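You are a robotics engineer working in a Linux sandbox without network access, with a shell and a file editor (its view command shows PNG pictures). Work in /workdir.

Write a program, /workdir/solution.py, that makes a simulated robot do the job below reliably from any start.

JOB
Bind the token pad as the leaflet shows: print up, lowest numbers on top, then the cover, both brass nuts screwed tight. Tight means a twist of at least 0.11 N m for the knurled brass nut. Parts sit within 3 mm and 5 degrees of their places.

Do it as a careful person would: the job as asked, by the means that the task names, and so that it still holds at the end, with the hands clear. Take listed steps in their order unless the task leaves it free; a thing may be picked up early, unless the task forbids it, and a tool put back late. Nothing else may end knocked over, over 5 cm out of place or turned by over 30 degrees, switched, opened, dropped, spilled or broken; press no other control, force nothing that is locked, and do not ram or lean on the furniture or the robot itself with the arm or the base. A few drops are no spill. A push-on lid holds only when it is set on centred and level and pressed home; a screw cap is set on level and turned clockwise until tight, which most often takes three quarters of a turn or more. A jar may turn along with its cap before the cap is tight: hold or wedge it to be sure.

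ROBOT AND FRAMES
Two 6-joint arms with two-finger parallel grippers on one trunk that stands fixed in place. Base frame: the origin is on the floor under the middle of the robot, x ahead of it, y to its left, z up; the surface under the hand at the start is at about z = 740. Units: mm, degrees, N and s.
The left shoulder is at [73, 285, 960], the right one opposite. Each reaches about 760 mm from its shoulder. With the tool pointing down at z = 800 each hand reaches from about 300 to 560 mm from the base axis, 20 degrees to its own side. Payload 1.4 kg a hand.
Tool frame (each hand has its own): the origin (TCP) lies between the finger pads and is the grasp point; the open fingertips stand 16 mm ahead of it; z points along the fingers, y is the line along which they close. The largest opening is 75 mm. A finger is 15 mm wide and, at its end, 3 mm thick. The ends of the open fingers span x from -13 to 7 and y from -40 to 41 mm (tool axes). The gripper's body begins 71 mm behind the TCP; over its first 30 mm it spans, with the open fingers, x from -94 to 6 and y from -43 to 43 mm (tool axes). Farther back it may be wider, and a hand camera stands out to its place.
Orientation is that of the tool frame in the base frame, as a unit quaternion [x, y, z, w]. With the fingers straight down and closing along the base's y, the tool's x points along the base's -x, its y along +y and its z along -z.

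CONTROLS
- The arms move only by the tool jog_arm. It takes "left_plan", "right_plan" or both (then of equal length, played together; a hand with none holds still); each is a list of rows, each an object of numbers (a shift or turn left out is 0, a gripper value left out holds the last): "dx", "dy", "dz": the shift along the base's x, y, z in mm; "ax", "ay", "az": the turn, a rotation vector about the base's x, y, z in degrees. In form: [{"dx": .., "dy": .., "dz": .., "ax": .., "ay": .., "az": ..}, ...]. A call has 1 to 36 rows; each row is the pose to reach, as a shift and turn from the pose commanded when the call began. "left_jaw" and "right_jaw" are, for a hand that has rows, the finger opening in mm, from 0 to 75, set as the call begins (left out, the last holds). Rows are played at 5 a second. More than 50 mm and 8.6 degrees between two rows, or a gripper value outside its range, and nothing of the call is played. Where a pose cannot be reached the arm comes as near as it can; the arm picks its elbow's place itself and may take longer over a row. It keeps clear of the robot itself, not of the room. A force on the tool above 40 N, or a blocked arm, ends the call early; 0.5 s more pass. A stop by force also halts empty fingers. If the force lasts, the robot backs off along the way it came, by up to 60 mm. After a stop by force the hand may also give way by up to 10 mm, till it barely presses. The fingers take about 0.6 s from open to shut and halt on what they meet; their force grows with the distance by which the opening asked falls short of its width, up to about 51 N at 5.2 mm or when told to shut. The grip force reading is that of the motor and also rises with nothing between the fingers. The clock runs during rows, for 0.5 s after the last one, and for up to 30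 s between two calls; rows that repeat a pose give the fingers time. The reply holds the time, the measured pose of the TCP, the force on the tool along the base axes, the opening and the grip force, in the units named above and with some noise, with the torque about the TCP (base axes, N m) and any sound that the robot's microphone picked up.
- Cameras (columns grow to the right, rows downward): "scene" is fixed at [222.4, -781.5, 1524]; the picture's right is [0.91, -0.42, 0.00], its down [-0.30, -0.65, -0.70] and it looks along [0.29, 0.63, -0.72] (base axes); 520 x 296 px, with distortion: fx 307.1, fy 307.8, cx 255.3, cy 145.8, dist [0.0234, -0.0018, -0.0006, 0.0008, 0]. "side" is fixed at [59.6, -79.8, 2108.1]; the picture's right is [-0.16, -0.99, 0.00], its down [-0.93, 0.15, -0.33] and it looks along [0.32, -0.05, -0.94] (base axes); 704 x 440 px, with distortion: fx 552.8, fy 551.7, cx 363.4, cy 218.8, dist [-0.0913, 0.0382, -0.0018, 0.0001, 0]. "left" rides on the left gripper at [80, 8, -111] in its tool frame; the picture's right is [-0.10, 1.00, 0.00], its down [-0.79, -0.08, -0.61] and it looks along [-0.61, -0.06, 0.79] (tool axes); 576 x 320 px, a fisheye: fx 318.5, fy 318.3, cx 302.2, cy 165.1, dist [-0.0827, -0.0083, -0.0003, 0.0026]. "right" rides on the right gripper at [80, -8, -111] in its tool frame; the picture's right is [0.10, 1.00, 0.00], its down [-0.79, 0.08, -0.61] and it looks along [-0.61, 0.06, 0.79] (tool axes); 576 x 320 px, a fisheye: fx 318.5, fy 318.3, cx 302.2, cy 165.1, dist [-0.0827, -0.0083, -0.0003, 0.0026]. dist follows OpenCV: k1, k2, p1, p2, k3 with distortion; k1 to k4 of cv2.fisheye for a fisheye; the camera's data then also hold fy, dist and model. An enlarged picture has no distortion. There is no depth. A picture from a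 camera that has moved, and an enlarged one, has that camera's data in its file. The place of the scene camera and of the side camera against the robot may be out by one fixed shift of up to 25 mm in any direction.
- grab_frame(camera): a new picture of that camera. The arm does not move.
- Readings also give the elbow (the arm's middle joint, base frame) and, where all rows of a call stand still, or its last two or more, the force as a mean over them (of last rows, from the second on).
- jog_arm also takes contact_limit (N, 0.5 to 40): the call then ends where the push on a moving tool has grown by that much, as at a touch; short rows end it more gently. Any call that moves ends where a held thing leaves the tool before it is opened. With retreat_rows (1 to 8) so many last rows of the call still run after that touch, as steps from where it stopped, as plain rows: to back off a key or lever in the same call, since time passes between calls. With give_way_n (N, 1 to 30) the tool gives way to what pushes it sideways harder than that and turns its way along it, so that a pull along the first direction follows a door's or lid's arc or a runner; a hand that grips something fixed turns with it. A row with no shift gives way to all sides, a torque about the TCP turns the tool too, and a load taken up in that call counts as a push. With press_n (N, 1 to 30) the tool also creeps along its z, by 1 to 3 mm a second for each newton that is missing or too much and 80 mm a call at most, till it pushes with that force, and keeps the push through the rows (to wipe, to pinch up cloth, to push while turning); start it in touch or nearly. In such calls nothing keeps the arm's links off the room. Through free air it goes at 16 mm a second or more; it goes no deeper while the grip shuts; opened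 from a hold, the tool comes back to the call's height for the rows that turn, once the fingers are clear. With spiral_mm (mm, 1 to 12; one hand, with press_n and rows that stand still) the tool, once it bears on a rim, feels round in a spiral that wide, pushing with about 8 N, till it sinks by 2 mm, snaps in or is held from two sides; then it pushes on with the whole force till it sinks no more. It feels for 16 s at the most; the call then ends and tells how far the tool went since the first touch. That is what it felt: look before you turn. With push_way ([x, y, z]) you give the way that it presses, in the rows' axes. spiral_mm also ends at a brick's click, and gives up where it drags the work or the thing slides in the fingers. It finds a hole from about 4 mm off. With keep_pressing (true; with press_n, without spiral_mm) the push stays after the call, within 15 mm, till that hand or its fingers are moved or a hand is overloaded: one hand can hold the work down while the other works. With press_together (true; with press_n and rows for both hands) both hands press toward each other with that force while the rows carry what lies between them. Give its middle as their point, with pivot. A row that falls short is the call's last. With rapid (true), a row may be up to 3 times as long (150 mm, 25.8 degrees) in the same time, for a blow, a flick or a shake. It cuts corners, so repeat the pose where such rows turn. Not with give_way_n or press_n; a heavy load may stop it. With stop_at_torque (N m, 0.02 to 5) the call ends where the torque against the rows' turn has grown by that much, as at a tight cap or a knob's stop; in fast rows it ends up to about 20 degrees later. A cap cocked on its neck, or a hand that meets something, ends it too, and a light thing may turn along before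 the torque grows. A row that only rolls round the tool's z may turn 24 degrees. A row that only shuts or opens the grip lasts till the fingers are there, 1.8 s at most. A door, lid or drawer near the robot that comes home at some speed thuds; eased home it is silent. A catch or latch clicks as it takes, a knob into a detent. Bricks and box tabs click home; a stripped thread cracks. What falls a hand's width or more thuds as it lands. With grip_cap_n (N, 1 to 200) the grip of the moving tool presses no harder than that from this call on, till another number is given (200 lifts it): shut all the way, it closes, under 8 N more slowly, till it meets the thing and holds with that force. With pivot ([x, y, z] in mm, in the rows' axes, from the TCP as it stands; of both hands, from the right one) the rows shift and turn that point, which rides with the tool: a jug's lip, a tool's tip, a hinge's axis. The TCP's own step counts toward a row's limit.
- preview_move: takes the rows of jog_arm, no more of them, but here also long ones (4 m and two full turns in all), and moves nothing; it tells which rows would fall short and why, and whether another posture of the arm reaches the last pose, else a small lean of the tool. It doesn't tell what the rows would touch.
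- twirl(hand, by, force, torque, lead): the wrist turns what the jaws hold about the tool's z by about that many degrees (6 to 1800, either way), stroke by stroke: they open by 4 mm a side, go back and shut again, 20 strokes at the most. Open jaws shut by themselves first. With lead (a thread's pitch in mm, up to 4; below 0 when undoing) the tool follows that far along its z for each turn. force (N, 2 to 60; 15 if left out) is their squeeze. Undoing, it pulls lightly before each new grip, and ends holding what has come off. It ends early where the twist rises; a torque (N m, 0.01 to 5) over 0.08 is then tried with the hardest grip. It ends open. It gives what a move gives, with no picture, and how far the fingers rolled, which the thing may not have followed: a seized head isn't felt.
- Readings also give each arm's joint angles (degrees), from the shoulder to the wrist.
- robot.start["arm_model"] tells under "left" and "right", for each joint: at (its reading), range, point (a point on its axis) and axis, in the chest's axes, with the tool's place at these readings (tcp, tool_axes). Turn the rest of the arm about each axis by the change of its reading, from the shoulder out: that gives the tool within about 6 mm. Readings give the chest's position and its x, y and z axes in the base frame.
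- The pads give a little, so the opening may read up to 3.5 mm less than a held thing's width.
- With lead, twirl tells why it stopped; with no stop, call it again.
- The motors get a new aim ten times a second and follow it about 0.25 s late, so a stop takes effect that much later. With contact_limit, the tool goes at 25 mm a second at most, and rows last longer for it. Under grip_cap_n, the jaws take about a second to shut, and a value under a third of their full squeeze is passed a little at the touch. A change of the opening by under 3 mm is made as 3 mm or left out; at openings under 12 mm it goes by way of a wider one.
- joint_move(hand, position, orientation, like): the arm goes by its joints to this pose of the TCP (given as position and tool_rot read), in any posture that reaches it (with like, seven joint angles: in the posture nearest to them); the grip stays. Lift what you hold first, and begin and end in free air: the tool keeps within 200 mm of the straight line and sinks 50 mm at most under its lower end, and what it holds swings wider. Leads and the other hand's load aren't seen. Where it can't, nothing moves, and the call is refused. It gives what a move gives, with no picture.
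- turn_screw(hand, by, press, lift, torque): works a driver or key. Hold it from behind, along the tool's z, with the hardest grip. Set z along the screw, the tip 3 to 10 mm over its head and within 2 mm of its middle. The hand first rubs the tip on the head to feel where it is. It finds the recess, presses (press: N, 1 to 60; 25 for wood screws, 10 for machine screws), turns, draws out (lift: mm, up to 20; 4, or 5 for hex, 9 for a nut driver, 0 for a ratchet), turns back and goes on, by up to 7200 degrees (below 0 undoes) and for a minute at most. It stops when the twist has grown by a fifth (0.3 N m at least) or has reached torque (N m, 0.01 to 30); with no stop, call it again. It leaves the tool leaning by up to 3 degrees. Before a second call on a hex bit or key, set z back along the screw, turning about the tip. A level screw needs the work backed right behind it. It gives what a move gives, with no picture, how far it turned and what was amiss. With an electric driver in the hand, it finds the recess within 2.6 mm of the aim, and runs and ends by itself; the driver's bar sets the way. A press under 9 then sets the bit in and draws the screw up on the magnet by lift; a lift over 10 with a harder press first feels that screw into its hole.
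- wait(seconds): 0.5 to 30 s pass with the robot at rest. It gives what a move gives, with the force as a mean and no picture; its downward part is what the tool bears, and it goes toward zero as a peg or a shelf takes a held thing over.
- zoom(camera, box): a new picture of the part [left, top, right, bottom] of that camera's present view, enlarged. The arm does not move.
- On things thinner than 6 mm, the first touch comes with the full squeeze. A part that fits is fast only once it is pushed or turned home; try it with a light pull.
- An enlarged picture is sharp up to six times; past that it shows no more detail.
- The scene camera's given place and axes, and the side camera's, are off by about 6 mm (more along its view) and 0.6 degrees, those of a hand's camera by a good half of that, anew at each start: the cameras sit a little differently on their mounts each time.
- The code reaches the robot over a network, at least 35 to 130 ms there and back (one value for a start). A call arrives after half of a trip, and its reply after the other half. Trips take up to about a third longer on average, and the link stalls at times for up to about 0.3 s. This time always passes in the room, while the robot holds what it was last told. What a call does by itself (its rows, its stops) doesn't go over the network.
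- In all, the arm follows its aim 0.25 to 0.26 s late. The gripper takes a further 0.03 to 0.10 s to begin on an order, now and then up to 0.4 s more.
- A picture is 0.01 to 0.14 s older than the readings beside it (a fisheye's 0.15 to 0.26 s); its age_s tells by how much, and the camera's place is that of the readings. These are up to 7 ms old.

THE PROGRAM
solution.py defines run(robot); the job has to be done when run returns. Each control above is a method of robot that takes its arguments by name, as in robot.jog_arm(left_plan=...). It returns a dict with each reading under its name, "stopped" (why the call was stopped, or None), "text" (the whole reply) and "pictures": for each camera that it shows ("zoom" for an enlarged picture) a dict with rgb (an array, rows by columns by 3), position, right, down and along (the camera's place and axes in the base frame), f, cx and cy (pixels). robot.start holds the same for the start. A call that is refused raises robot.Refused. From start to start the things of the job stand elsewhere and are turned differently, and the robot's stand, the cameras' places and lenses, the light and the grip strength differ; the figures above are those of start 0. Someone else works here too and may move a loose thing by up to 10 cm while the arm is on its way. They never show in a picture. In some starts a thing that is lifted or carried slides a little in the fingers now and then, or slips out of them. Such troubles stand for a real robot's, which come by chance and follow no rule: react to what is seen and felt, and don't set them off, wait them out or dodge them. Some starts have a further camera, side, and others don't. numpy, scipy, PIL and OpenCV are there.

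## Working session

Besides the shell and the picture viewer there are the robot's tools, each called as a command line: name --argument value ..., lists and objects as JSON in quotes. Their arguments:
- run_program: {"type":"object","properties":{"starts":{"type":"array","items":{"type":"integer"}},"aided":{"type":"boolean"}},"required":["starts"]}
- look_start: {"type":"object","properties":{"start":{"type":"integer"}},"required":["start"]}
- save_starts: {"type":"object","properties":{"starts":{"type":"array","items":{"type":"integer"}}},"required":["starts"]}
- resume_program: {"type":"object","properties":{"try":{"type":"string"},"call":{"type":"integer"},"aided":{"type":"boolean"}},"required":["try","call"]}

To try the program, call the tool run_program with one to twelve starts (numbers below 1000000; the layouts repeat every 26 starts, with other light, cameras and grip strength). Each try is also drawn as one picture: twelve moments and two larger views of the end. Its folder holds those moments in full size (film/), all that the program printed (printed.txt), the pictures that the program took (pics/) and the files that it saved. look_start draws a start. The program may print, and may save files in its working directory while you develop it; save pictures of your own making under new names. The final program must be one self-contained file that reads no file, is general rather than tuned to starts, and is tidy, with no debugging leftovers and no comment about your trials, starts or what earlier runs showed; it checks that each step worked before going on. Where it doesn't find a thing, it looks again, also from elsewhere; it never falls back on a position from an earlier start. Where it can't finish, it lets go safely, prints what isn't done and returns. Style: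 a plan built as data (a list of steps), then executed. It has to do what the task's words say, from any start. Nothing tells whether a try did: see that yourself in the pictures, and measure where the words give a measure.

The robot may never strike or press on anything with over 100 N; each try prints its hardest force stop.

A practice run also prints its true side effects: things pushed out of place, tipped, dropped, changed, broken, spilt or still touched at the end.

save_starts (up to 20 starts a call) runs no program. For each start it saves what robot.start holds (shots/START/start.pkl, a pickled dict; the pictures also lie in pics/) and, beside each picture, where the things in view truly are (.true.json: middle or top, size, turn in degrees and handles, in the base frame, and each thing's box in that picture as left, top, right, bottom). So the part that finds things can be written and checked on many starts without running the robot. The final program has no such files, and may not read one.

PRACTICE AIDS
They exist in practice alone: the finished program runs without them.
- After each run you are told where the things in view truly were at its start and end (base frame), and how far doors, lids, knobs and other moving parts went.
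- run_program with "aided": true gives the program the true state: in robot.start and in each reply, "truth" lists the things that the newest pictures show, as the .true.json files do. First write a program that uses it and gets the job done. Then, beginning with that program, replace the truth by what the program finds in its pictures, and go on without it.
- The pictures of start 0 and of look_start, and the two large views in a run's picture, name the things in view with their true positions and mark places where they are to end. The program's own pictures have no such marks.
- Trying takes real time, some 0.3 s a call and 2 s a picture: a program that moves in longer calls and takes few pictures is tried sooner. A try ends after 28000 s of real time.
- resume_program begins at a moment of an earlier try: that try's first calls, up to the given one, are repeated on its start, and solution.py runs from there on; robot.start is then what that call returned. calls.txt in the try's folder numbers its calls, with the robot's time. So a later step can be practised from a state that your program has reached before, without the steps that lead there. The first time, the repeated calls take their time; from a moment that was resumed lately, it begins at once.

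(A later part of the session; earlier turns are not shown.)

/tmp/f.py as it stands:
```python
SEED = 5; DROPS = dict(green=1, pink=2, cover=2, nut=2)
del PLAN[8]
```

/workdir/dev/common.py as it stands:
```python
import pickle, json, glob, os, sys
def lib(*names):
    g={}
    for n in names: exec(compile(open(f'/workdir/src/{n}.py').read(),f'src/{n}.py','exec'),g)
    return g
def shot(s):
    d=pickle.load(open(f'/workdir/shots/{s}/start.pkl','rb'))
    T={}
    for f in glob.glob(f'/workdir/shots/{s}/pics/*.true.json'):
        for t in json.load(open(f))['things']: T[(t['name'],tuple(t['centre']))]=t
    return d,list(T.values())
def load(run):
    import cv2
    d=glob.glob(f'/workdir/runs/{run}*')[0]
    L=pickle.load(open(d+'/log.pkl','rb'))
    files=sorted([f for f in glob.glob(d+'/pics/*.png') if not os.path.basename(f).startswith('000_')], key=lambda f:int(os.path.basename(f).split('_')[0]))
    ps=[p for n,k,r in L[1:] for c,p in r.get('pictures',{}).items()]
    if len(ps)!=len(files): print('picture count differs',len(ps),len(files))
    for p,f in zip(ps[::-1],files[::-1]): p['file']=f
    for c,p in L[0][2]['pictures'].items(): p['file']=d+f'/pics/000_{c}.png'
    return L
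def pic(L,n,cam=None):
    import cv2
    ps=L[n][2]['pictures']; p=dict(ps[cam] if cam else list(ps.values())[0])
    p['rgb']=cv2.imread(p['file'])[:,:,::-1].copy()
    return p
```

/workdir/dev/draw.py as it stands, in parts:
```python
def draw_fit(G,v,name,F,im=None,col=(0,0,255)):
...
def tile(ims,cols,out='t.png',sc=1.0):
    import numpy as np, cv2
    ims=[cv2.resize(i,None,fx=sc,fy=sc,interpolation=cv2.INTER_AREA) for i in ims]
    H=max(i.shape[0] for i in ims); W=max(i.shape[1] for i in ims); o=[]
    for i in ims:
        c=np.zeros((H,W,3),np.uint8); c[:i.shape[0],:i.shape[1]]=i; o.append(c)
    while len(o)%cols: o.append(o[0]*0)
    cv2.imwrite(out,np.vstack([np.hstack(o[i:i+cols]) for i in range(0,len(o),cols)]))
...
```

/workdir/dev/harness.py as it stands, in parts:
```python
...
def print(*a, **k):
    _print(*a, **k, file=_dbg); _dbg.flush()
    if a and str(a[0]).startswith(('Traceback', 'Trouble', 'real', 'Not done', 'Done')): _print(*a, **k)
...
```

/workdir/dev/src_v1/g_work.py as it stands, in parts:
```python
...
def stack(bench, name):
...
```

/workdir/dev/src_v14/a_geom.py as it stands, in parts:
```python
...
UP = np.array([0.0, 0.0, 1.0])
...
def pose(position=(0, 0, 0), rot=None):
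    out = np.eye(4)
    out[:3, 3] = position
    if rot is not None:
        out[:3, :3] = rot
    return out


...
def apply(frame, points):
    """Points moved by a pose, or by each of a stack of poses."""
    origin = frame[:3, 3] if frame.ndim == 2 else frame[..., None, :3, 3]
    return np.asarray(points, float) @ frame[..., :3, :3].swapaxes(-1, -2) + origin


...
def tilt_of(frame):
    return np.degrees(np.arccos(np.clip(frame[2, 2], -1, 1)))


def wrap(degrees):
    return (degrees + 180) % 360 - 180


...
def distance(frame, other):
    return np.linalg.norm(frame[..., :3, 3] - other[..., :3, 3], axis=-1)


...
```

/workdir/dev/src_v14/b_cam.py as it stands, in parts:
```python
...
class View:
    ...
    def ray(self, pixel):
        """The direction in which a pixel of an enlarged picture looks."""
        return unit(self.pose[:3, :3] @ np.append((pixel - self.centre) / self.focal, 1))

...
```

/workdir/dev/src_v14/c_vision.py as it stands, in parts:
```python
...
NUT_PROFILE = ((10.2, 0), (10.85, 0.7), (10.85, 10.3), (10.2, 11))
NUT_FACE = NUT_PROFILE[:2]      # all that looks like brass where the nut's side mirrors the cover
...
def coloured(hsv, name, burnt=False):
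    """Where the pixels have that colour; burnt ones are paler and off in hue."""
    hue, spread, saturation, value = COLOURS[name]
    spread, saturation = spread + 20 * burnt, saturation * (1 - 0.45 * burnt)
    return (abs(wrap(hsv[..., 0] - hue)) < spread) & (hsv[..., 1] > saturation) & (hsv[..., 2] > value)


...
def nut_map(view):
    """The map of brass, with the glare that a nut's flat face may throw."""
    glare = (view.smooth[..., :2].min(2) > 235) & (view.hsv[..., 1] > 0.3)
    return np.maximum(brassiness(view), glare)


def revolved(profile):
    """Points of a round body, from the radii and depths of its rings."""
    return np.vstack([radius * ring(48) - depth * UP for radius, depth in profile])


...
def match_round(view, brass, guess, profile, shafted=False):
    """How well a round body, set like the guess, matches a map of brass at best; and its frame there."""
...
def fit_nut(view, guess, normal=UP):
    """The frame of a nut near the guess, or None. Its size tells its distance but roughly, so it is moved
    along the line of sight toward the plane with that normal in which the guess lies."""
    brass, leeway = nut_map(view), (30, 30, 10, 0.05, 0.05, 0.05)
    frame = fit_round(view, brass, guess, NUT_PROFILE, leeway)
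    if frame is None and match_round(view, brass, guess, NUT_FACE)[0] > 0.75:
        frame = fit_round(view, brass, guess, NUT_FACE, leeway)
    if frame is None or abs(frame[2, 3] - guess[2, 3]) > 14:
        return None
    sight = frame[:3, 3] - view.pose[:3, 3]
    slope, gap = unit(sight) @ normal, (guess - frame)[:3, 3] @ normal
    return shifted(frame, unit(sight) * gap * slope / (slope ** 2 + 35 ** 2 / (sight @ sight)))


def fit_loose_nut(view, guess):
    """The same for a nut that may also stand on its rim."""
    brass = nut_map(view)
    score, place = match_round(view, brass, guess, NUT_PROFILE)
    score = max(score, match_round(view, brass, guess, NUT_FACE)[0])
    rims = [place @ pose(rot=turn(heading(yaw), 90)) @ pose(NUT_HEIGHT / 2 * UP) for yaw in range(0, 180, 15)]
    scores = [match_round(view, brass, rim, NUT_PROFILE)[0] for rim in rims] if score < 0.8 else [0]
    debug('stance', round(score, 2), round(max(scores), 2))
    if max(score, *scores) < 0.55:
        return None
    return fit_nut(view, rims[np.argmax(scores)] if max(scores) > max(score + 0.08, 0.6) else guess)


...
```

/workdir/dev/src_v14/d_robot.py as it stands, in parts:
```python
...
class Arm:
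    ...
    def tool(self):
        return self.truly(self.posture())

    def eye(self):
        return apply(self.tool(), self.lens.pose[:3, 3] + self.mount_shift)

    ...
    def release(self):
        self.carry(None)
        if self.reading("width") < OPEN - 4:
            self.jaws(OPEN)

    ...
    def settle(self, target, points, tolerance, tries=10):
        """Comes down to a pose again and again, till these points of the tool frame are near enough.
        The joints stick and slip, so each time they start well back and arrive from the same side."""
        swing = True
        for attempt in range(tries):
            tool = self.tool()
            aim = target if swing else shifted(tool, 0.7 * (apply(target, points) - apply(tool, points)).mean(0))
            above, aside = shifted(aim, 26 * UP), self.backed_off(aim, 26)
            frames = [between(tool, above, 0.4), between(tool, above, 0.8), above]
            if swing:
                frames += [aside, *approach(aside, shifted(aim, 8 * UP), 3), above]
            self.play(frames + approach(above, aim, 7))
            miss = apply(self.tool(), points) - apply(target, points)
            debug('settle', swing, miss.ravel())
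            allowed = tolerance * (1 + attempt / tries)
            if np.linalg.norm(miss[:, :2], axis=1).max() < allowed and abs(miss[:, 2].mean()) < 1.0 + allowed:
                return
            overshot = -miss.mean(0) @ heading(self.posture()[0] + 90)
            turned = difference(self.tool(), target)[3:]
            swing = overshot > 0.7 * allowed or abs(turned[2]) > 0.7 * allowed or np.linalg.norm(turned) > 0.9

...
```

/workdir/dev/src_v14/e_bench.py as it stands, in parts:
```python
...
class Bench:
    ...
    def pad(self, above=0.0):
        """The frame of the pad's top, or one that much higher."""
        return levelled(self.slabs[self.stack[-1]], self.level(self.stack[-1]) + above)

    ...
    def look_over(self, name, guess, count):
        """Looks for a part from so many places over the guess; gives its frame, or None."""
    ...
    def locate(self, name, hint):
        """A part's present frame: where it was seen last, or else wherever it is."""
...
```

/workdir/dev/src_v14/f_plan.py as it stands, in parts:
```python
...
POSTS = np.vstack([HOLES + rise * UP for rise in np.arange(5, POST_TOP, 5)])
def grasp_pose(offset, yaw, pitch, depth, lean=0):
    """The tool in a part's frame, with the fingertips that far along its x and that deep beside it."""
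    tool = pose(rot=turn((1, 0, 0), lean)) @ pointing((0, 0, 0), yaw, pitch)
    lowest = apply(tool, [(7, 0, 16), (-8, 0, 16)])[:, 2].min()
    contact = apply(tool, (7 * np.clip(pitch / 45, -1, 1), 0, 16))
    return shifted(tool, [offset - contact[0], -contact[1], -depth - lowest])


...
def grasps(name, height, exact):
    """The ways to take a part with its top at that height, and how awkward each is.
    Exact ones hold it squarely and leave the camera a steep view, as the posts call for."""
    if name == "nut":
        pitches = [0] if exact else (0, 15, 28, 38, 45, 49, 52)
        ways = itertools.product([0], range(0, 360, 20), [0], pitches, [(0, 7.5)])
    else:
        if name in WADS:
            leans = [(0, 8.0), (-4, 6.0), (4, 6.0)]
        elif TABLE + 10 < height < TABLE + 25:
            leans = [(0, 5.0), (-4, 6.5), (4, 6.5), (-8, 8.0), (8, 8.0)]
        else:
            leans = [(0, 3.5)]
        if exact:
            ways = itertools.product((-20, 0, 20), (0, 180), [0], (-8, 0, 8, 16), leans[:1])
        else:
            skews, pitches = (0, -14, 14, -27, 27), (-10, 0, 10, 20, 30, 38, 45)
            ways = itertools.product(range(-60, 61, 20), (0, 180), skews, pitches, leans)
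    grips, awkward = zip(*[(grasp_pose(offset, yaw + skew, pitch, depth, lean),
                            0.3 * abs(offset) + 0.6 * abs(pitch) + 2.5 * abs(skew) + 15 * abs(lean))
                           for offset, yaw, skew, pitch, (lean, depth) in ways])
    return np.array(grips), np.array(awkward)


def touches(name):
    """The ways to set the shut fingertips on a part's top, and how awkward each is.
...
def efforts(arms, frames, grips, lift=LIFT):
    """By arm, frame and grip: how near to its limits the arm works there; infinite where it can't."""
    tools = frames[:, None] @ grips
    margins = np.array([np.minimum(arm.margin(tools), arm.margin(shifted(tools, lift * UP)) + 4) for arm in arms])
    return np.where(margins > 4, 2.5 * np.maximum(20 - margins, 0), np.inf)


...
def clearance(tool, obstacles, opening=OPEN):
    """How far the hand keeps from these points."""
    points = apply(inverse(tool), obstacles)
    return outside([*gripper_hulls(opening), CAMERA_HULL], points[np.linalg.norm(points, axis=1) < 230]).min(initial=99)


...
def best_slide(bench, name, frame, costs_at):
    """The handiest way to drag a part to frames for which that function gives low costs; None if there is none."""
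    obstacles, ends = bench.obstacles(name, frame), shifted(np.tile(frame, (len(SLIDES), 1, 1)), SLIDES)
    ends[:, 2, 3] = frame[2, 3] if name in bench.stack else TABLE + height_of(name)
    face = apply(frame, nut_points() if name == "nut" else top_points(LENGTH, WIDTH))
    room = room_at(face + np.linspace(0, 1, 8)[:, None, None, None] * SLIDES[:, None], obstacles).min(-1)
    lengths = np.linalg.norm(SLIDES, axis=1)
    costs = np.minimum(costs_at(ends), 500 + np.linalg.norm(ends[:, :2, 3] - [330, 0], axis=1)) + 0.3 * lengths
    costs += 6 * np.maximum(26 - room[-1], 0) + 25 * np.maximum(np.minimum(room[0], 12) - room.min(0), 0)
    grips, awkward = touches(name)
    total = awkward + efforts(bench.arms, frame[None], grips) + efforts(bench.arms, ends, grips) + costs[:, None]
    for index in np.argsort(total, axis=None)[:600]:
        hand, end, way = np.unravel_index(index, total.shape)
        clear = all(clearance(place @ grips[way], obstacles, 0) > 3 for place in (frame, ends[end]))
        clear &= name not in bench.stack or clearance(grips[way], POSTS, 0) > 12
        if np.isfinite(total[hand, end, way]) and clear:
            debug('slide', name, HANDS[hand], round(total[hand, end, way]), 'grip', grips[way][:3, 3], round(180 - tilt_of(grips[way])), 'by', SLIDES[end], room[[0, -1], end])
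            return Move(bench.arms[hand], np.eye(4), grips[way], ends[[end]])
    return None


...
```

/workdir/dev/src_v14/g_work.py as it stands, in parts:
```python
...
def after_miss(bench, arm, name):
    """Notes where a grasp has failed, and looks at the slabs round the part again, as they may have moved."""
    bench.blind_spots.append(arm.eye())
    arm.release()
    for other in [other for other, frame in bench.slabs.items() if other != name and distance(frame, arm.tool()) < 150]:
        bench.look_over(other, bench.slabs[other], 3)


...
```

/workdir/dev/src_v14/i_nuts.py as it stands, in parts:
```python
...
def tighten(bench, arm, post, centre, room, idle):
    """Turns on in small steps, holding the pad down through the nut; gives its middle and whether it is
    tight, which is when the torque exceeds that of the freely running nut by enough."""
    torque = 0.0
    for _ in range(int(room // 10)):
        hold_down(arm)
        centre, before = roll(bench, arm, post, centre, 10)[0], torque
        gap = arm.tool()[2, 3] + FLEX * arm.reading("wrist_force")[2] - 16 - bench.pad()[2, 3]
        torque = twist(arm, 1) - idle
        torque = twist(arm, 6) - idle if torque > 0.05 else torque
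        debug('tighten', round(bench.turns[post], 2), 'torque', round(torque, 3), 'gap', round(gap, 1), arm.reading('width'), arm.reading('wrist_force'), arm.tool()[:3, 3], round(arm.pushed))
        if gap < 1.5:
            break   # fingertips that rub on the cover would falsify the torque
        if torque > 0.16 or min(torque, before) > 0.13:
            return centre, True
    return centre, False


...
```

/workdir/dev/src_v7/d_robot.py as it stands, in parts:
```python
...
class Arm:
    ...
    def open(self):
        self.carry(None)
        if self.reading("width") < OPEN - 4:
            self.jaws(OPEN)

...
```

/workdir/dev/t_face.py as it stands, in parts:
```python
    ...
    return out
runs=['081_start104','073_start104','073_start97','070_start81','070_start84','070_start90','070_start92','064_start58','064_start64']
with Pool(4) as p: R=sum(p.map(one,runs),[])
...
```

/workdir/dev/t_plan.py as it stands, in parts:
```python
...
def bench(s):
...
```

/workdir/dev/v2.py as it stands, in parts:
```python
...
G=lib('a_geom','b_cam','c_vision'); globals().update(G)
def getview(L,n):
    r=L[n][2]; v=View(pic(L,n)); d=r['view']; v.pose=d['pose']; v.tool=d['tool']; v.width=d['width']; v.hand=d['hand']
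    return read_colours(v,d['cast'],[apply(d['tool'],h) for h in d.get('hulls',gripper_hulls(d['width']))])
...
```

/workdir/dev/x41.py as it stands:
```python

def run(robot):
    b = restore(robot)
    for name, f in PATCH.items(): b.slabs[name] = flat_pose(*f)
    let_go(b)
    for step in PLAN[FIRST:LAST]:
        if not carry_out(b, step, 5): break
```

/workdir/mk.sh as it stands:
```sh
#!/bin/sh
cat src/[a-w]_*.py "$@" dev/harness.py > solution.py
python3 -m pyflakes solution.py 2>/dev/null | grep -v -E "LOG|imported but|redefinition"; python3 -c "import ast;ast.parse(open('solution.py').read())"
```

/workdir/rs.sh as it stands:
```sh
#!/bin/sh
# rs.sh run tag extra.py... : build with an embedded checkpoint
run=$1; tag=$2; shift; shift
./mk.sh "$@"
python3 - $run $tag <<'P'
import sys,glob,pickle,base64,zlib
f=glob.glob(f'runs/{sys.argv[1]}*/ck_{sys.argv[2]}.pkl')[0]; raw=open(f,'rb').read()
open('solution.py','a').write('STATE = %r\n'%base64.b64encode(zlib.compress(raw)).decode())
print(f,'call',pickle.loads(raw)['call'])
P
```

```bash
cd /workdir && d=runs/095_start1007; sed -n '661,675p;784,792p' $d/dbg.txt | grep -v " cal " | cut -c1-150; cd dev && python3 v2.py 095_start1007 3 0.6 1.3 767 768 777 780 918 919
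```

```text
766 fit cover True [1.   0.58 0.45 1.   0.44 0.19] [429.04  87.12 786.52] 81.02 tilt 0.09 [0.79 1.   0.09]
768 stance 0.52 0.54
768 on post 0 [-8.81 -5.75 36.51]
771 stance 0.32 0.37
775 stance 0.5 0.59
775 round [394.39  -2.7  755.37] tilt 0.0 score 0.44 found 0.38 err 0.222
777 stance 0.5 0.56
777 round [386.25  -5.13 750.14] tilt 0.0 score 0.5 found 0.5 err 0.218
777 move nut True left 149 grip [0.  0.  8.5] 240 0 to [404.14  38.41 806.  ] 180 stance 0
780 stance 0.53 0.68
780 round [400.19  -0.97 751.86] tilt 90.0 score 0.68 found 0.51 err 0.176
781 stance 0.55 0.68
781 round [400.18  -1.1  751.55] tilt 90.0 score 0.68 found 0.53 err 0.183
Trouble: the nut isn't where it was
917 fit cover True [1.   0.54 0.66 1.   0.38 0.06] [429.18  87.51 786.54] 80.94 tilt 0.31 [0.7  1.   0.09]
919 stance 0.51 0.53
919 on post 0 [-8.76 -5.69 36.55]
922 stance 0.88 0
922 round [387.9   61.69 746.69] tilt 0.0 score 0.88 found 1.0 err 0.13
923 stance 0.88 0
923 round [388.05  61.57 746.25] tilt 0.0 score 0.88 found 0.99 err 0.138
Trouble: no hand gets at the nut where it lies
```

View /workdir/dev/t.png

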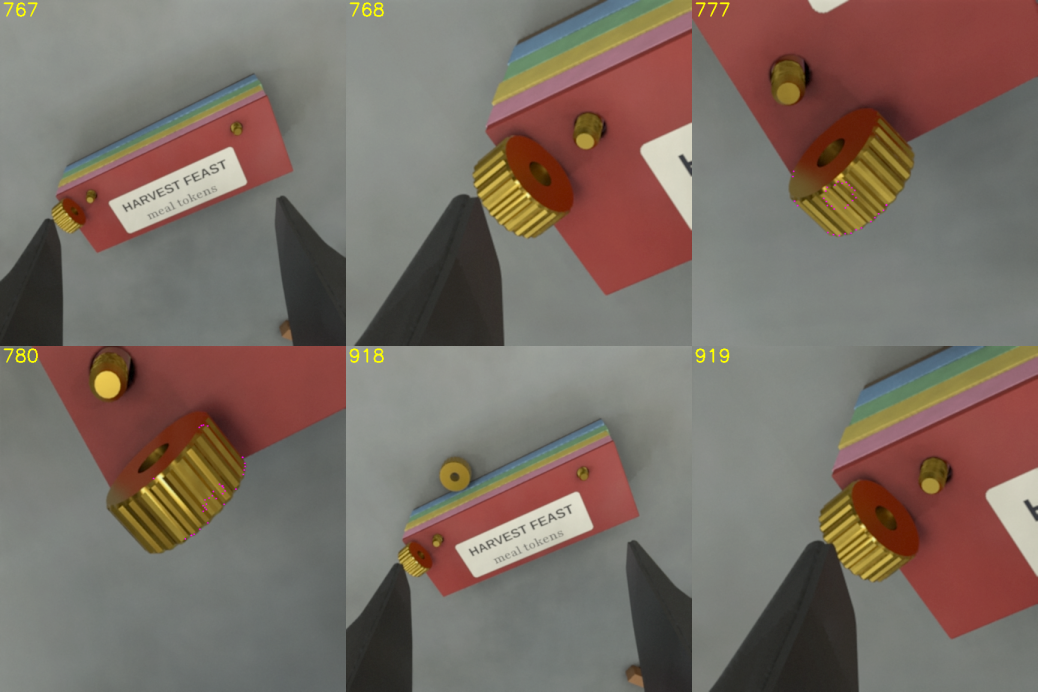

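```bash
cd /workdir/dev && cat > /tmp/t.py <<'E'
import sys; sys.path.insert(0,'/workdir/dev')
from v2 import *
import glob,re
L=load('095_start1007')
for n,p in((768,(300,250)),(777,(270,215)),(780,(300,140)),(919,(290,255))):
    v=getview(L,n); print(n,v.hsv[p[1],p[0]],v.rgb.shape)
rows=[]
for d in sorted(glob.glob('../runs/08[39]*')):
    run=d.split('/')[-1]
    try: L=load(run)
    except Exception: continue
    ns=[n for n,(a,k,r) in enumerate(L) if n and r.get('rounds')]
    if not ns: continue
    v=getview(L,ns[-1]); m=coloured(v.hsv,'cover'); h=v.hsv[m]
    mir=(v.hsv[...,0]>8)&(v.hsv[...,0]<24)&(v.hsv[...,1]>0.82)
    print(run,np.percentile(wrap(h[:,0]),[5,50,95]).round(),np.percentile(h[:,1],[5,50,95]).round(2),mir.mean().round(3))
ims=[]
for run,n0 in(('070_start92',416),('089_start119',418),('095_start1002',482),('095_start1007',405),('095_start1001',614),('089_start121',393)):
    L=load(run); T=open(f'../runs/{run}/dbg.txt').read().split('\n')
    n=next(int(l.split()[0]) for l in T if l[:1].isdigit() and int(l.split()[0])>n0 and ' fit ' in l and l.endswith('[]'))
    v=getview(L,n); im=v.rgb[:,:,::-1].astype(np.uint8).copy()
    for name,F in L[n][2].get('fits',[]): draw_fit(G,v,name,v.pose@F,im)
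    cv2.putText(im,run+' '+str(n),(4,26),0,1.0,(0,255,255),2); ims.append(im)
tile(ims,3,'/workdir/dev/t.png',0.55)
E
python3 /tmp/t.py
```

```text
768 [12.239914    0.97881013  0.7715967 ] (576, 576, 3)
777 [11.393717   0.9693918  0.70993  ] (576, 576, 3)
780 [11.153191   0.8737908  0.9279241] (576, 576, 3)
919 [13.279857    0.97446114  0.782692  ] (576, 576, 3)
083_start106 [-1.  1.  3.] [0.6  0.63 0.67] 0.008
083_start107 [1. 2. 4.] [0.61 0.67 0.73] 0.007
083_start108 [1. 3. 7.] [0.63 0.69 0.73] 0.015
083_start109 [1. 2. 4.] [0.59 0.63 0.68] 0.008
083_start110 [0. 2. 4.] [0.64 0.7  0.75] 0.009
083_start111 [1. 2. 7.] [0.61 0.67 0.72] 0.013
083_start112 [2. 3. 8.] [0.63 0.68 0.73] 0.014
083_start113 [1. 2. 3.] [0.62 0.67 0.73] 0.011
083_start114 [1. 3. 4.] [0.61 0.65 0.7 ] 0.0
083_start115 [1. 2. 8.] [0.62 0.68 0.89] 0.015
083_start116 [2. 3. 6.] [0.65 0.72 0.76] 0.012
083_start117 [2. 2. 4.] [0.62 0.66 0.73] 0.006
089_start118 [2. 3. 4.] [0.65 0.69 0.74] 0.007
089_start119 [1. 2. 9.] [0.66 0.71 0.88] 0.015
089_start120 [1. 2. 7.] [0.64 0.69 0.8 ] 0.012
089_start121 [1. 2. 3.] [0.66 0.7  0.74] 0.013
089_start122 [1. 3. 9.] [0.64 0.7  0.85] 0.016
089_start123 [2. 2. 3.] [0.66 0.7  0.75] 0.007
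089_start124 [2. 3. 4.] [0.61 0.66 0.73] 0.006
089_start125 [3. 5. 7.] [0.68 0.74 0.8 ] 0.01
089_start126 [2. 3. 4.] [0.62 0.67 0.74] 0.007
089_start127 [2. 3. 8.] [0.61 0.67 0.9 ] 0.016
089_start128 [-8. -1.  4.] [0.41 0.74 0.79] 0.0
089_start129 [2. 3. 4.] [0.67 0.71 0.75] 0.01
```

View /workdir/dev/t.png

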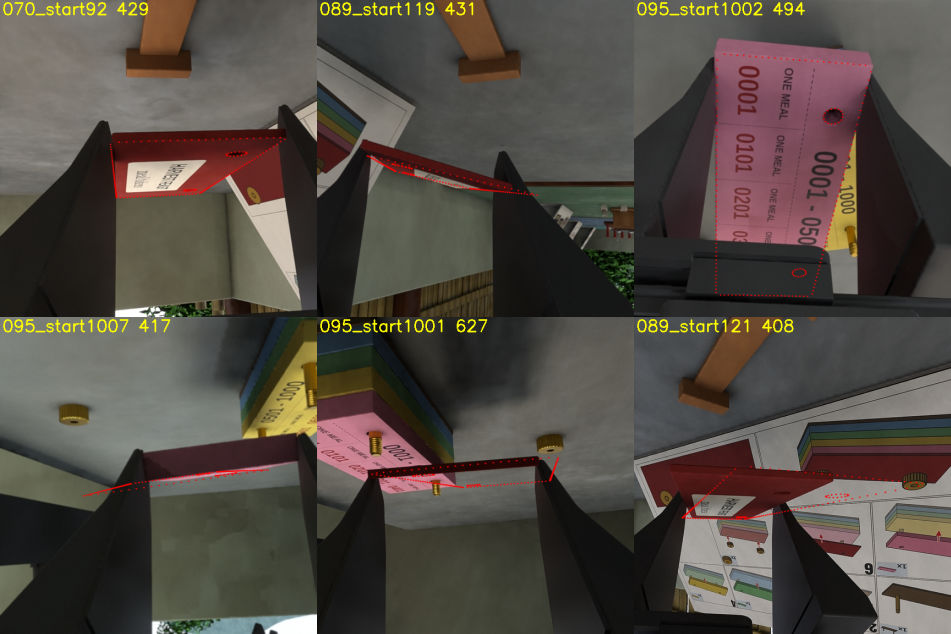

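```bash
cd /workdir && python3 - <<'E'
from dev.sub import sub
sub('src/c_vision.py',
('''def revolved(profile):''','''def rim_map(view):
    """The same for a nut on its rim, whose flat face may mirror the red cover."""
    return np.maximum(nut_map(view), (abs(view.hsv[..., 0] - 15) < 7) & (view.hsv[..., 1] > 0.83))


def revolved(profile):'''),
('''    brass, leeway = nut_map(view), (30, 30, 10, 0.05, 0.05, 0.05)''',
 '''    brass, leeway = (rim_map if tilt_of(guess) > 45 else nut_map)(view), (30, 30, 10, 0.05, 0.05, 0.05)'''),
('''    brass = nut_map(view)
    score, place = match_round(view, brass, guess, NUT_PROFILE)
    score = max(score, match_round(view, brass, guess, NUT_FACE)[0])
''','''    brass = rim_map(view)
    score, place = match_round(view, brass, guess, NUT_PROFILE)
    score = max(score, *(match_round(view, nut_map(view), guess, profile)[0] for profile in (NUT_PROFILE, NUT_FACE)))
'''))
sub('src/f_plan.py',
('''    grips, awkward = zip(*[(grasp_pose(offset, yaw + skew, pitch, depth, lean),
''','''    grips, awkward = zip(*[(grasp_pose(offset * np.cos(np.radians(skew)), yaw + skew, pitch, depth, lean),
'''),
('''    grips, awkward = touches(name)
    total = awkward + efforts(bench.arms, frame[None], grips) + efforts(bench.arms, ends, grips) + costs[:, None]
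    for index in np.argsort(total, axis=None)[:600]:
        hand, end, way = np.unravel_index(index, total.shape)
        clear = all(clearance(place @ grips[way], obstacles, 0) > 3 for place in (frame, ends[end]))
        clear &= name not in bench.stack or clearance(grips[way], POSTS, 0) > 12
        if np.isfinite(total[hand, end, way]) and clear:
''','''    grips, awkward = touches(name)
    awkward[[clearance(frame @ grip, obstacles, 0) < 3 or name in bench.stack and clearance(grip, POSTS, 0) < 12
             for grip in grips]] = np.inf
    total = awkward + efforts(bench.arms, frame[None], grips) + efforts(bench.arms, ends, grips) + costs[:, None]
    for index in np.argsort(total, axis=None)[:600]:
        hand, end, way = np.unravel_index(index, total.shape)
        if np.isfinite(total[hand, end, way]) and clearance(ends[end] @ grips[way], obstacles, 0) > 3:
'''))
sub('src/g_work.py',
('''    """Notes where a grasp has failed, and looks at the slabs round the part again, as they may have moved."""
    bench.blind_spots.append(arm.eye())
    arm.release()
    for other in [other for other, frame in bench.slabs.items() if other != name and distance(frame, arm.tool()) < 150]:
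        bench.look_over(other, bench.slabs[other], 3)
''','''    """Notes where a grasp has failed, and looks at the pad and the slabs nearby again, as they may have moved."""
    bench.blind_spots.append(arm.eye())
    arm.release()
    near = {other for other, frame in bench.slabs.items() if distance(frame, arm.tool()) < 170}
    for other in sorted(near - {name, *bench.stack}):
        bench.look_over(other, bench.slabs[other], 3)
    if name not in bench.stack:
        bench.locate(bench.stack[-1], bench.pad())
'''))
sub('src/d_robot.py',
('''                return
            overshot =''','''                return
            if miss[:, 2].min() > 10:
                return      # something is in the way
            overshot ='''))
E
cd dev; cat > /tmp/t.py <<'E'
import sys; sys.path.insert(0,'/workdir/dev')
from v2 import *
G['debug']=print; G['debug_round']=lambda view,frame,t,score,found,err: print(' round',frame[:3,3].round(1),round(score,2),round(found,2),np.median(abs(err)).round(2))
L=load('095_start1007')
for n in (768,786,804,919,928):
    v=getview(L,n); r=v.ray(np.array([288,288.])); g=pose(v.pose[:3,3]+r*(799.5-v.pose[2,3])/r[2])
    f=G['fit_loose_nut'](v,g); print(n,None if f is None else (apply(f,-5.5*UP).round(1),tilt_of(f)))
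E
python3 /tmp/t.py; cd ..; grep -h " settle " runs/0[6-8]*/dbg.txt | python3 -c "
import sys,re,numpy as np
z=[min(np.array(re.search(r'\[(.*)\]',l).group(1).split(),float)[2::3]) for l in sys.stdin]
print(len(z),np.sort(z)[-15:])"; grep CHECK runs/095_start100[579]/dbg.txt | cut -c1-70
```

```text
stance 0.77 0.9
 round [404.9  13.6 794.7] 0.9 0.85 0.11
768 (array([403.2,  21.9, 799.4]), np.float64(89.99979903058258))
stance 0.76 0.87
 round [404.4  14.5 796.3] 0.87 0.72 0.11
786 (array([403.2,  21.9, 799.4]), np.float64(89.99995663044632))
stance 0.76 0.88
 round [404.1  15.  796.4] 0.88 0.78 0.16
804 (array([402.9,  22.3, 799.4]), np.float64(90.00025787552754))
stance 0.77 0.9
 round [404.6  14.4 795.8] 0.9 0.86 0.12
919 (array([403.3,  22.1, 799.4]), np.float64(90.00043894849539))
stance 0.76 0.89
 round [404.3  14.4 796.2] 0.89 0.74 0.12
928 (array([403. ,  21.8, 799.4]), np.float64(89.99947200621337))
1899 [4.69 4.78 4.8  4.95 5.   5.02 5.03 5.16 5.2  5.23 5.41 5.66 5.89 6.65
 8.22]
runs/095_start1005/dbg.txt:85 CHECKPOINT parts0 85
runs/095_start1005/dbg.txt:114 CHECKPOINT back1 114
runs/095_start1005/dbg.txt:169 CHECKPOINT blue2 169
runs/095_start1005/dbg.txt:314 CHECKPOINT green3 314
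runs/095_start1005/dbg.txt:364 CHECKPOINT yellow4 364
runs/095_start1005/dbg.txt:722 CHECKPOINT hands8 722
runs/095_start1007/dbg.txt:90 CHECKPOINT parts0 90
runs/095_start1007/dbg.txt:120 CHECKPOINT back1 120
runs/095_start1007/dbg.txt:196 CHECKPOINT blue2 196
runs/095_start1007/dbg.txt:297 CHECKPOINT green3 297
runs/095_start1007/dbg.txt:343 CHECKPOINT yellow4 343
runs/095_start1007/dbg.txt:532 CHECKPOINT pink5 532
runs/095_start1007/dbg.txt:730 CHECKPOINT cover6 730
runs/095_start1007/dbg.txt:949 CHECKPOINT hands8 949
runs/095_start1009/dbg.txt:95 CHECKPOINT parts0 95
runs/095_start1009/dbg.txt:124 CHECKPOINT back1 124
runs/095_start1009/dbg.txt:171 CHECKPOINT blue2 171
runs/095_start1009/dbg.txt:284 CHECKPOINT green3 284
runs/095_start1009/dbg.txt:334 CHECKPOINT yellow4 334
runs/095_start1009/dbg.txt:416 CHECKPOINT pink5 416
runs/095_start1009/dbg.txt:618 CHECKPOINT cover6 618
runs/095_start1009/dbg.txt:977 CHECKPOINT first7 977
runs/095_start1009/dbg.txt:979 CHECKPOINT hands8 979
```

```bash
cd /workdir && sed -n '910,916p' runs/095_start1007/calls.txt | cut -c1-120; echo "FIRST, LAST, PATCH = 7, 10, {}" > /tmp/f.py && ./rs.sh 095_start1007 cover6 dev/x41.py /tmp/f.py
```

```text
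910 1528.7 s jog_arm
911 1531.0 s jog_arm
912 1532.2 s jog_arm
913 1532.3 s grab_frame
914 1533.3 s jog_arm
915 1537.4 s jog_arm
916 1538.7 s wait
runs/095_start1007/ck_cover6.pkl call 730
```

resume_program --try "095_start1007" --call 913

```text
start 1007: the program ran to its end; ended at 2620 s after 568 calls; force stops 0; side effects: none; picture: runs/096_start1007/film.png
truly, at the start (base frame, mm): back board middle [485.0, 65.0, 767.0], turned -132.0 degrees; blue token wad middle [615.0, 340.0, 745.0], turned -54.0 degrees; green token wad middle [364.0, -203.0, 745.0], turned -73.0 degrees; yellow token wad middle [404.0, 311.0, 745.0], turned -74.0 degrees; pink token wad middle [617.0, -106.0, 745.0], turned 44.0 degrees; red pad cover middle [635.0, 130.0, 755.0], turned -62.0 degrees; knurled brass nut middle [490.0, 337.0, 745.0], turned -36.0 degrees; knurled brass nut middle [254.0, 30.0, 745.0], turned -75.0 degrees; cover rest middle [635.0, 130.0, 747.0], turned -62.0 degrees
truly, at the end (base frame, mm): back board middle [447.0, 90.0, 767.0], turned 65.0 degrees; blue token wad middle [447.0, 89.0, 749.0], turned 66.0 degrees; green token wad middle [447.0, 90.0, 759.0], turned 66.0 degrees; yellow token wad middle [447.0, 89.0, 769.0], turned 65.0 degrees; pink token wad middle [447.0, 89.0, 779.0], turned 65.0 degrees; red pad cover middle [447.0, 89.0, 785.0], turned 65.0 degrees; knurled brass nut middle [453.0, 144.0, 792.0], turned 10.0 degrees; knurled brass nut middle [409.0, 50.0, 792.0], turned -42.0 degrees
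Trouble: the nut isn't down on the cover
real 1380 calls 568
```

```bash
cd /workdir && d=runs/096_start1007; grep -n -E "Trouble|CHECK| move | slide |nudge|STOP|on post|tighten|RESULT" $d/dbg.txt | cut -c1-140 | awk '!/tighten/ || /torque 0.[1-9]/' | head -50; grep -B6 "isn't down" $d/dbg.txt | cut -c1-150
```

```text
5:5 on post 0 [-10.61  -6.55  39.12]
8:8 nudge left [405.54  19.53 804.64] [-0.26  0.97  0.  ]
12:18 nudge left [403.49  26.01 804.64] [-0.26  0.97 -0.  ]
18:29 move nut True left 37 grip [0.  0.  8.5] 40 0 to [404.38  38.65 806.  ] 20 stance 0
50:71 RESULT nut 0 0.16
67:96 RESULT nut 1 1.74
68:98 STOPPED stopped in row 4 (left hand): the torque grew by the amount asked; the commanded pose is now the measured one
71:116 tighten 0.1 torque 0.13 gap 1.5 19.6 [-1.4  2.  23. ] [400.49  41.04 800.98] 66
72:122 tighten 0.13 torque 0.143 gap 1.7 19.6 [-2.6  1.7 23.2] [400.13  41.15 801.22] 66
73:128 tighten 0.16 torque 0.158 gap 1.6 19.6 [-0.7  1.9 24.4] [400.46  41.25 801.12] 66
78:136 on post 0 [-0.28 -0.21 16.43]
79:Trouble: the nut isn't down on the cover
83:141 on post 0 [-0.33 -0.25 16.44]
137:303 tighten 6.02 torque 0.124 gap 6.0 19.4 [-1.5 -1.6 22.7] [411.08  40.58 805.32] 68
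138:309 tighten 6.04 torque 0.172 gap 6.0 19.5 [-1.7 -1.  22.7] [412.28  40.61 805.38] 68
143:317 on post 0 [ 0.19  0.16 10.06]
144:318 CHECKPOINT first7 1048
148:323 on post 0 [ 0.14  0.11 10.11]
152:329 move nut False right 41 grip [-5.98  2.18  8.76] 340 45 to [280. 120. 751.] 120 stance 0
167:355 move nut True left 8 grip [0.  0.  8.5] 280 0 to [436.86 144.03 806.  ] -40 stance 0
194:392 RESULT nut 0 1.8
247:549 tighten 5.96 torque 0.103 gap 6.8 19.4 [-2.8  3.  23.5] [451.6 144.9 806.2] 64
248:555 tighten 5.99 torque 0.188 gap 6.5 19.4 [-1.7  2.9 22.1] [452.13 143.84 806.12] 64
253:564 on post 1 [ 0.12  0.7  11.75]
255:565 on post 0 [0.19 0.15 9.94]
256:566 CHECKPOINT second8 1296
257:568 CHECKPOINT hands9 1298
128 tighten 0.16 torque 0.158 gap 1.6 19.6 [-0.7  1.9 24.4] [400.46  41.25 801.12] 66
134 fit cover True [1.   1.   0.68 1.   0.   0.06] [428.94  88.86 786.71] 77.24 tilt 0.47 [0.7  0.86 0.1 ]
134 cal left cover False [-0.44  1.33  0.01  0.03  0.47 -3.91] 116.6
134 cal left cover True [-0.   -0.    0.01  0.05  0.47 -0.  ] 0.7
136 round [399.93  42.56 805.15] tilt 0.0 score 0.78 found 0.88 err 0.036
136 on post 0 [-0.28 -0.21 16.43]
Trouble: the nut isn't down on the cover
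```

```bash
cd /workdir && grep -h " tighten " runs/0[6-9]*/dbg.txt | awk '$3>4 {print $7}' | sort -n | awk '{a[NR]=$1} END{print NR,a[1],a[2],a[3],a[int(NR*0.02)],a[int(NR/2)],a[NR]}'; sed -i 's/if gap < 1.5:/if gap < 2.5:/' src/i_nuts.py; echo "FIRST, LAST, PATCH = 5, 6, {'pink':(463,57,750,63)}" > /tmp/f.py && ./rs.sh 095_start1009 yellow4 dev/x41.py /tmp/f.py
```

```text
2291 0.7 1.1 1.2 1.8 5.2 10.3
runs/095_start1009/ck_yellow4.pkl call 334
```

resume_program --try "095_start1009" --call 390

```text
start 1009: the program ran to its end; ended at 780 s after 76 calls; force stops 0; side effects: none; picture: runs/097_start1009/film.png
truly, at the start (base frame, mm): back board middle [463.0, 4.0, 767.0], turned -91.0 degrees; blue token wad middle [619.0, 367.0, 745.0], turned -17.0 degrees; green token wad middle [333.0, -40.0, 745.0], turned -103.0 degrees; yellow token wad middle [376.0, 205.0, 745.0], turned -62.0 degrees; pink token wad middle [644.0, -168.0, 745.0], turned 90.0 degrees; red pad cover middle [603.0, 35.0, 755.0], turned -103.0 degrees; knurled brass nut middle [512.0, 199.0, 745.0], turned -40.0 degrees; knurled brass nut middle [411.0, -136.0, 745.0], turned 117.0 degrees
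truly, at the end (base frame, mm): back board middle [457.0, 84.0, 767.0], turned 64.0 degrees; blue token wad middle [456.0, 84.0, 749.0], turned 64.0 degrees; green token wad middle [457.0, 84.0, 759.0], turned 64.0 degrees; yellow token wad middle [458.0, 84.0, 769.0], turned 64.0 degrees; pink token wad middle [458.0, 84.0, 779.0], turned 64.0 degrees; red pad cover middle [603.0, 35.0, 755.0], turned -103.0 degrees; knurled brass nut middle [512.0, 199.0, 745.0], turned -40.0 degrees; knurled brass nut middle [411.0, -136.0, 745.0], turned 117.0 degrees; cover rest middle [603.0, 35.0, 747.0], turned -103.0 degrees; leaflet middle [822.0, 43.0, 873.0], turned -89.0 degrees
real 132 calls 76
```

```bash
cd /workdir && python3 - <<'E'
import glob
for d in sorted(glob.glob('runs/0[6-9]*/dbg.txt')):
    cur=[]
    for l in open(d):
        w=l.split()
        if len(w)>6 and w[1]=='tighten': cur.append((float(w[2]),float(w[4]),float(w[6])))
        elif len(w)>1 and w[1]=='regrip' and cur: cur.append(None)
        elif len(w)>2 and w[1]=='on' and cur:
            g=[c[2] for c in cur if c]
            if min(g)<2.8:
                segs=[[]]
                for c in cur: segs.append([]) if c is None else segs[-1].append(c)
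                print(d.split('/')[1],[f'{s[-1][0]}t n{len(s)} gap{min(c[2] for c in s)}..{max(c[2] for c in s)} T{max(c[1] for c in s)}' for s in segs if s])
            cur=[]
E
```

```text
064_start58 ['5.88t n14 gap1.9..4.0 T0.075', '6.04t n6 gap2.4..4.0 T0.195']
064_start58 ['5.66t n6 gap1.5..3.0 T0.03', '6.04t n14 gap2.5..4.6 T0.218']
064_start59 ['5.89t n14 gap1.8..4.3 T0.053', '6.04t n6 gap2.7..3.9 T0.21']
064_start59 ['5.86t n13 gap1.5..4.3 T0.05', '6.02t n6 gap1.9..3.1 T0.17']
064_start64 ['5.88t n14 gap2.2..4.5 T0.04', '6.04t n6 gap3.0..5.9 T0.237']
064_start67 ['5.89t n14 gap1.6..6.4 T0.045', '6.02t n5 gap3.2..4.4 T0.17']
064_start68 ['5.88t n14 gap3.2..4.7 T0.045', '6.09t n8 gap2.5..6.4 T0.173']
064_start69 ['5.75t n9 gap0.7..5.6 T0.01', '6.04t n11 gap3.7..7.1 T0.203']
064_start69 ['5.75t n9 gap1.2..3.0 T0.025', '6.02t n10 gap5.0..7.0 T0.185']
068_start58 ['5.88t n14 gap1.9..4.5 T0.057', '6.06t n7 gap2.8..4.6 T0.178']
068_start58 ['5.55t n2 gap1.2..1.9 T-0.025', '5.88t n12 gap4.1..6.4 T0.045', '6.07t n7 gap2.0..3.6 T0.18']
070_start81 ['5.89t n14 gap2.3..6.0 T0.045', '6.36t n17 gap1.4..5.1 T0.047', '6.43t n3 gap3.9..5.0 T0.175']
070_start83 ['5.89t n14 gap3.1..5.0 T0.058', '6.38t n18 gap1.2..4.8 T0.145', '6.45t n3 gap3.7..4.2 T0.18']
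070_start84 ['5.88t n14 gap1.5..3.7 T0.045', '6.04t n6 gap1.3..3.4 T0.163', '6.08t n2 gap2.9..3.8 T0.17']
070_start84 ['5.88t n14 gap1.7..4.2 T0.04', '6.07t n7 gap3.4..5.3 T0.257']
070_start85 ['5.88t n14 gap2.5..4.5 T0.037', '6.01t n5 gap4.2..5.2 T0.165']
070_start85 ['5.88t n14 gap1.5..3.6 T0.045', '6.04t n6 gap2.4..3.3 T0.222']
070_start89 ['5.88t n14 gap1.3..3.6 T0.045', '6.04t n6 gap2.0..3.5 T0.177']
070_start90 ['5.89t n14 gap2.6..5.8 T0.042', '6.07t n7 gap4.6..6.3 T0.177']
070_start90 ['5.88t n14 gap5.4..7.1 T0.045', '6.01t n5 gap1.8..4.0 T0.168']
070_start93 ['5.83t n12 gap1.2..5.3 T0.03', '6.01t n7 gap3.9..5.3 T0.162']
073_start104 ['5.89t n14 gap1.5..7.4 T0.02', '6.04t n6 gap7.4..9.4 T0.208']
073_start104 ['5.88t n14 gap2.0..5.9 T0.05', '6.04t n6 gap3.4..5.5 T0.183']
077_start104 ['5.83t n12 gap1.3..4.9 T0.03', '6.04t n8 gap3.4..5.5 T0.158']
082_start104 ['5.89t n14 gap2.6..7.1 T0.04', '6.04t n6 gap3.7..5.5 T0.198']
083_start107 ['5.88t n14 gap2.4..4.7 T0.045', '6.07t n7 gap2.8..3.9 T0.2']
083_start109 ['5.83t n12 gap1.1..5.7 T0.045', '6.07t n9 gap1.5..4.6 T0.222', '6.25t n7 gap2.4..4.6 T0.168']
083_start110 ['5.86t n13 gap1.4..3.5 T0.045', '6.06t n8 gap4.6..6.8 T0.19']
083_start110 ['5.86t n13 gap1.4..2.6 T0.045', '5.91t n2 gap1.4..2.2 T0.005', '6.04t n5 gap2.3..3.3 T0.19']
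083_start111 ['5.89t n14 gap2.1..5.0 T0.045', '6.1t n8 gap3.1..4.9 T0.188']
083_start115 ['5.88t n14 gap2.2..4.4 T0.03', '6.07t n7 gap3.4..5.0 T0.17']
083_start115 ['5.89t n14 gap1.9..4.8 T0.053', '5.99t n4 gap1.5..2.9 T0.07', '6.04t n2 gap2.5..3.1 T0.18']
083_start117 ['5.88t n14 gap2.5..4.4 T0.045', '6.04t n6 gap3.2..4.3 T0.155']
089_start119 ['5.88t n14 gap3.8..6.4 T0.035', '6.04t n6 gap2.2..4.0 T0.225']
089_start121 ['5.88t n14 gap2.2..4.2 T0.065', '6.09t n8 gap3.5..5.1 T0.228']
089_start121 ['5.88t n14 gap1.8..5.2 T0.017', '5.98t n4 gap5.4..6.1 T0.175']
089_start124 ['5.89t n14 gap2.0..4.5 T0.03', '6.1t n8 gap5.8..7.2 T0.225']
089_start125 ['5.91t n15 gap2.2..5.1 T0.105', '6.01t n4 gap4.2..5.2 T0.132']
089_start125 ['5.88t n14 gap1.5..4.3 T0.045', '6.04t n6 gap5.2..6.5 T0.218']
095_start1003 ['5.89t n14 gap2.4..6.9 T0.05', '6.04t n6 gap4.8..6.6 T0.182']
095_start1006 ['5.88t n14 gap1.4..5.1 T0.047', '6.01t n5 gap3.2..4.3 T0.175']
096_start1007 ['0.16t n4 gap1.5..1.7 T0.158']
```

```bash
cd /workdir && sed -i 's/if gap < 2.5:/if gap < 1.5:/' src/i_nuts.py; echo "FIRST, LAST, PATCH = 5, 6, {'pink':(260,80,750,-95)}" > /tmp/f.py && ./rs.sh 095_start1005 yellow4 dev/x41.py /tmp/f.py
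```

```text
runs/095_start1005/ck_yellow4.pkl call 364
```

resume_program --try "095_start1005" --call 492

```text
start 1005: the program ran to its end; ended at 1171 s after 244 calls; force stops 0; side effects: vr pad pink is still touched; picture: runs/098_start1005/film.png
truly, at the start (base frame, mm): back board middle [516.0, -98.0, 767.0], turned -119.0 degrees; blue token wad middle [578.0, 242.0, 745.0], turned -112.0 degrees; green token wad middle [317.0, -237.0, 745.0], turned 26.0 degrees; yellow token wad middle [424.0, 82.0, 745.0], turned -112.0 degrees; pink token wad middle [535.0, -440.0, 745.0], turned 53.0 degrees; red pad cover middle [683.0, -171.0, 755.0], turned -65.0 degrees; knurled brass nut middle [380.0, 249.0, 745.0], turned -68.0 degrees; knurled brass nut middle [519.0, -207.0, 745.0], turned 57.0 degrees; cover rest middle [683.0, -171.0, 747.0], turned -65.0 degrees
truly, at the end (base frame, mm): back board middle [305.0, 124.0, 767.0], turned -105.0 degrees; blue token wad middle [305.0, 124.0, 749.0], turned -105.0 degrees; green token wad middle [305.0, 124.0, 759.0], turned -105.0 degrees; yellow token wad middle [305.0, 124.0, 769.0], turned -105.0 degrees; pink token wad middle [415.0, 93.0, 819.0], turned 75.0 degrees; red pad cover middle [683.0, -171.0, 755.0], turned -65.0 degrees; knurled brass nut middle [380.0, 249.0, 745.0], turned -68.0 degrees; knurled brass nut middle [519.0, -207.0, 745.0], turned 57.0 degrees; cover rest middle [683.0, -171.0, 747.0], turned -65.0 degrees
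Trouble: the fingers don't get down beside the pink
Trouble: the pink slipped from the left hand
Trouble: the posts can't be made out
Trouble: the posts can't be made out
Trouble: the posts can't be made out
real 360 calls 244
```

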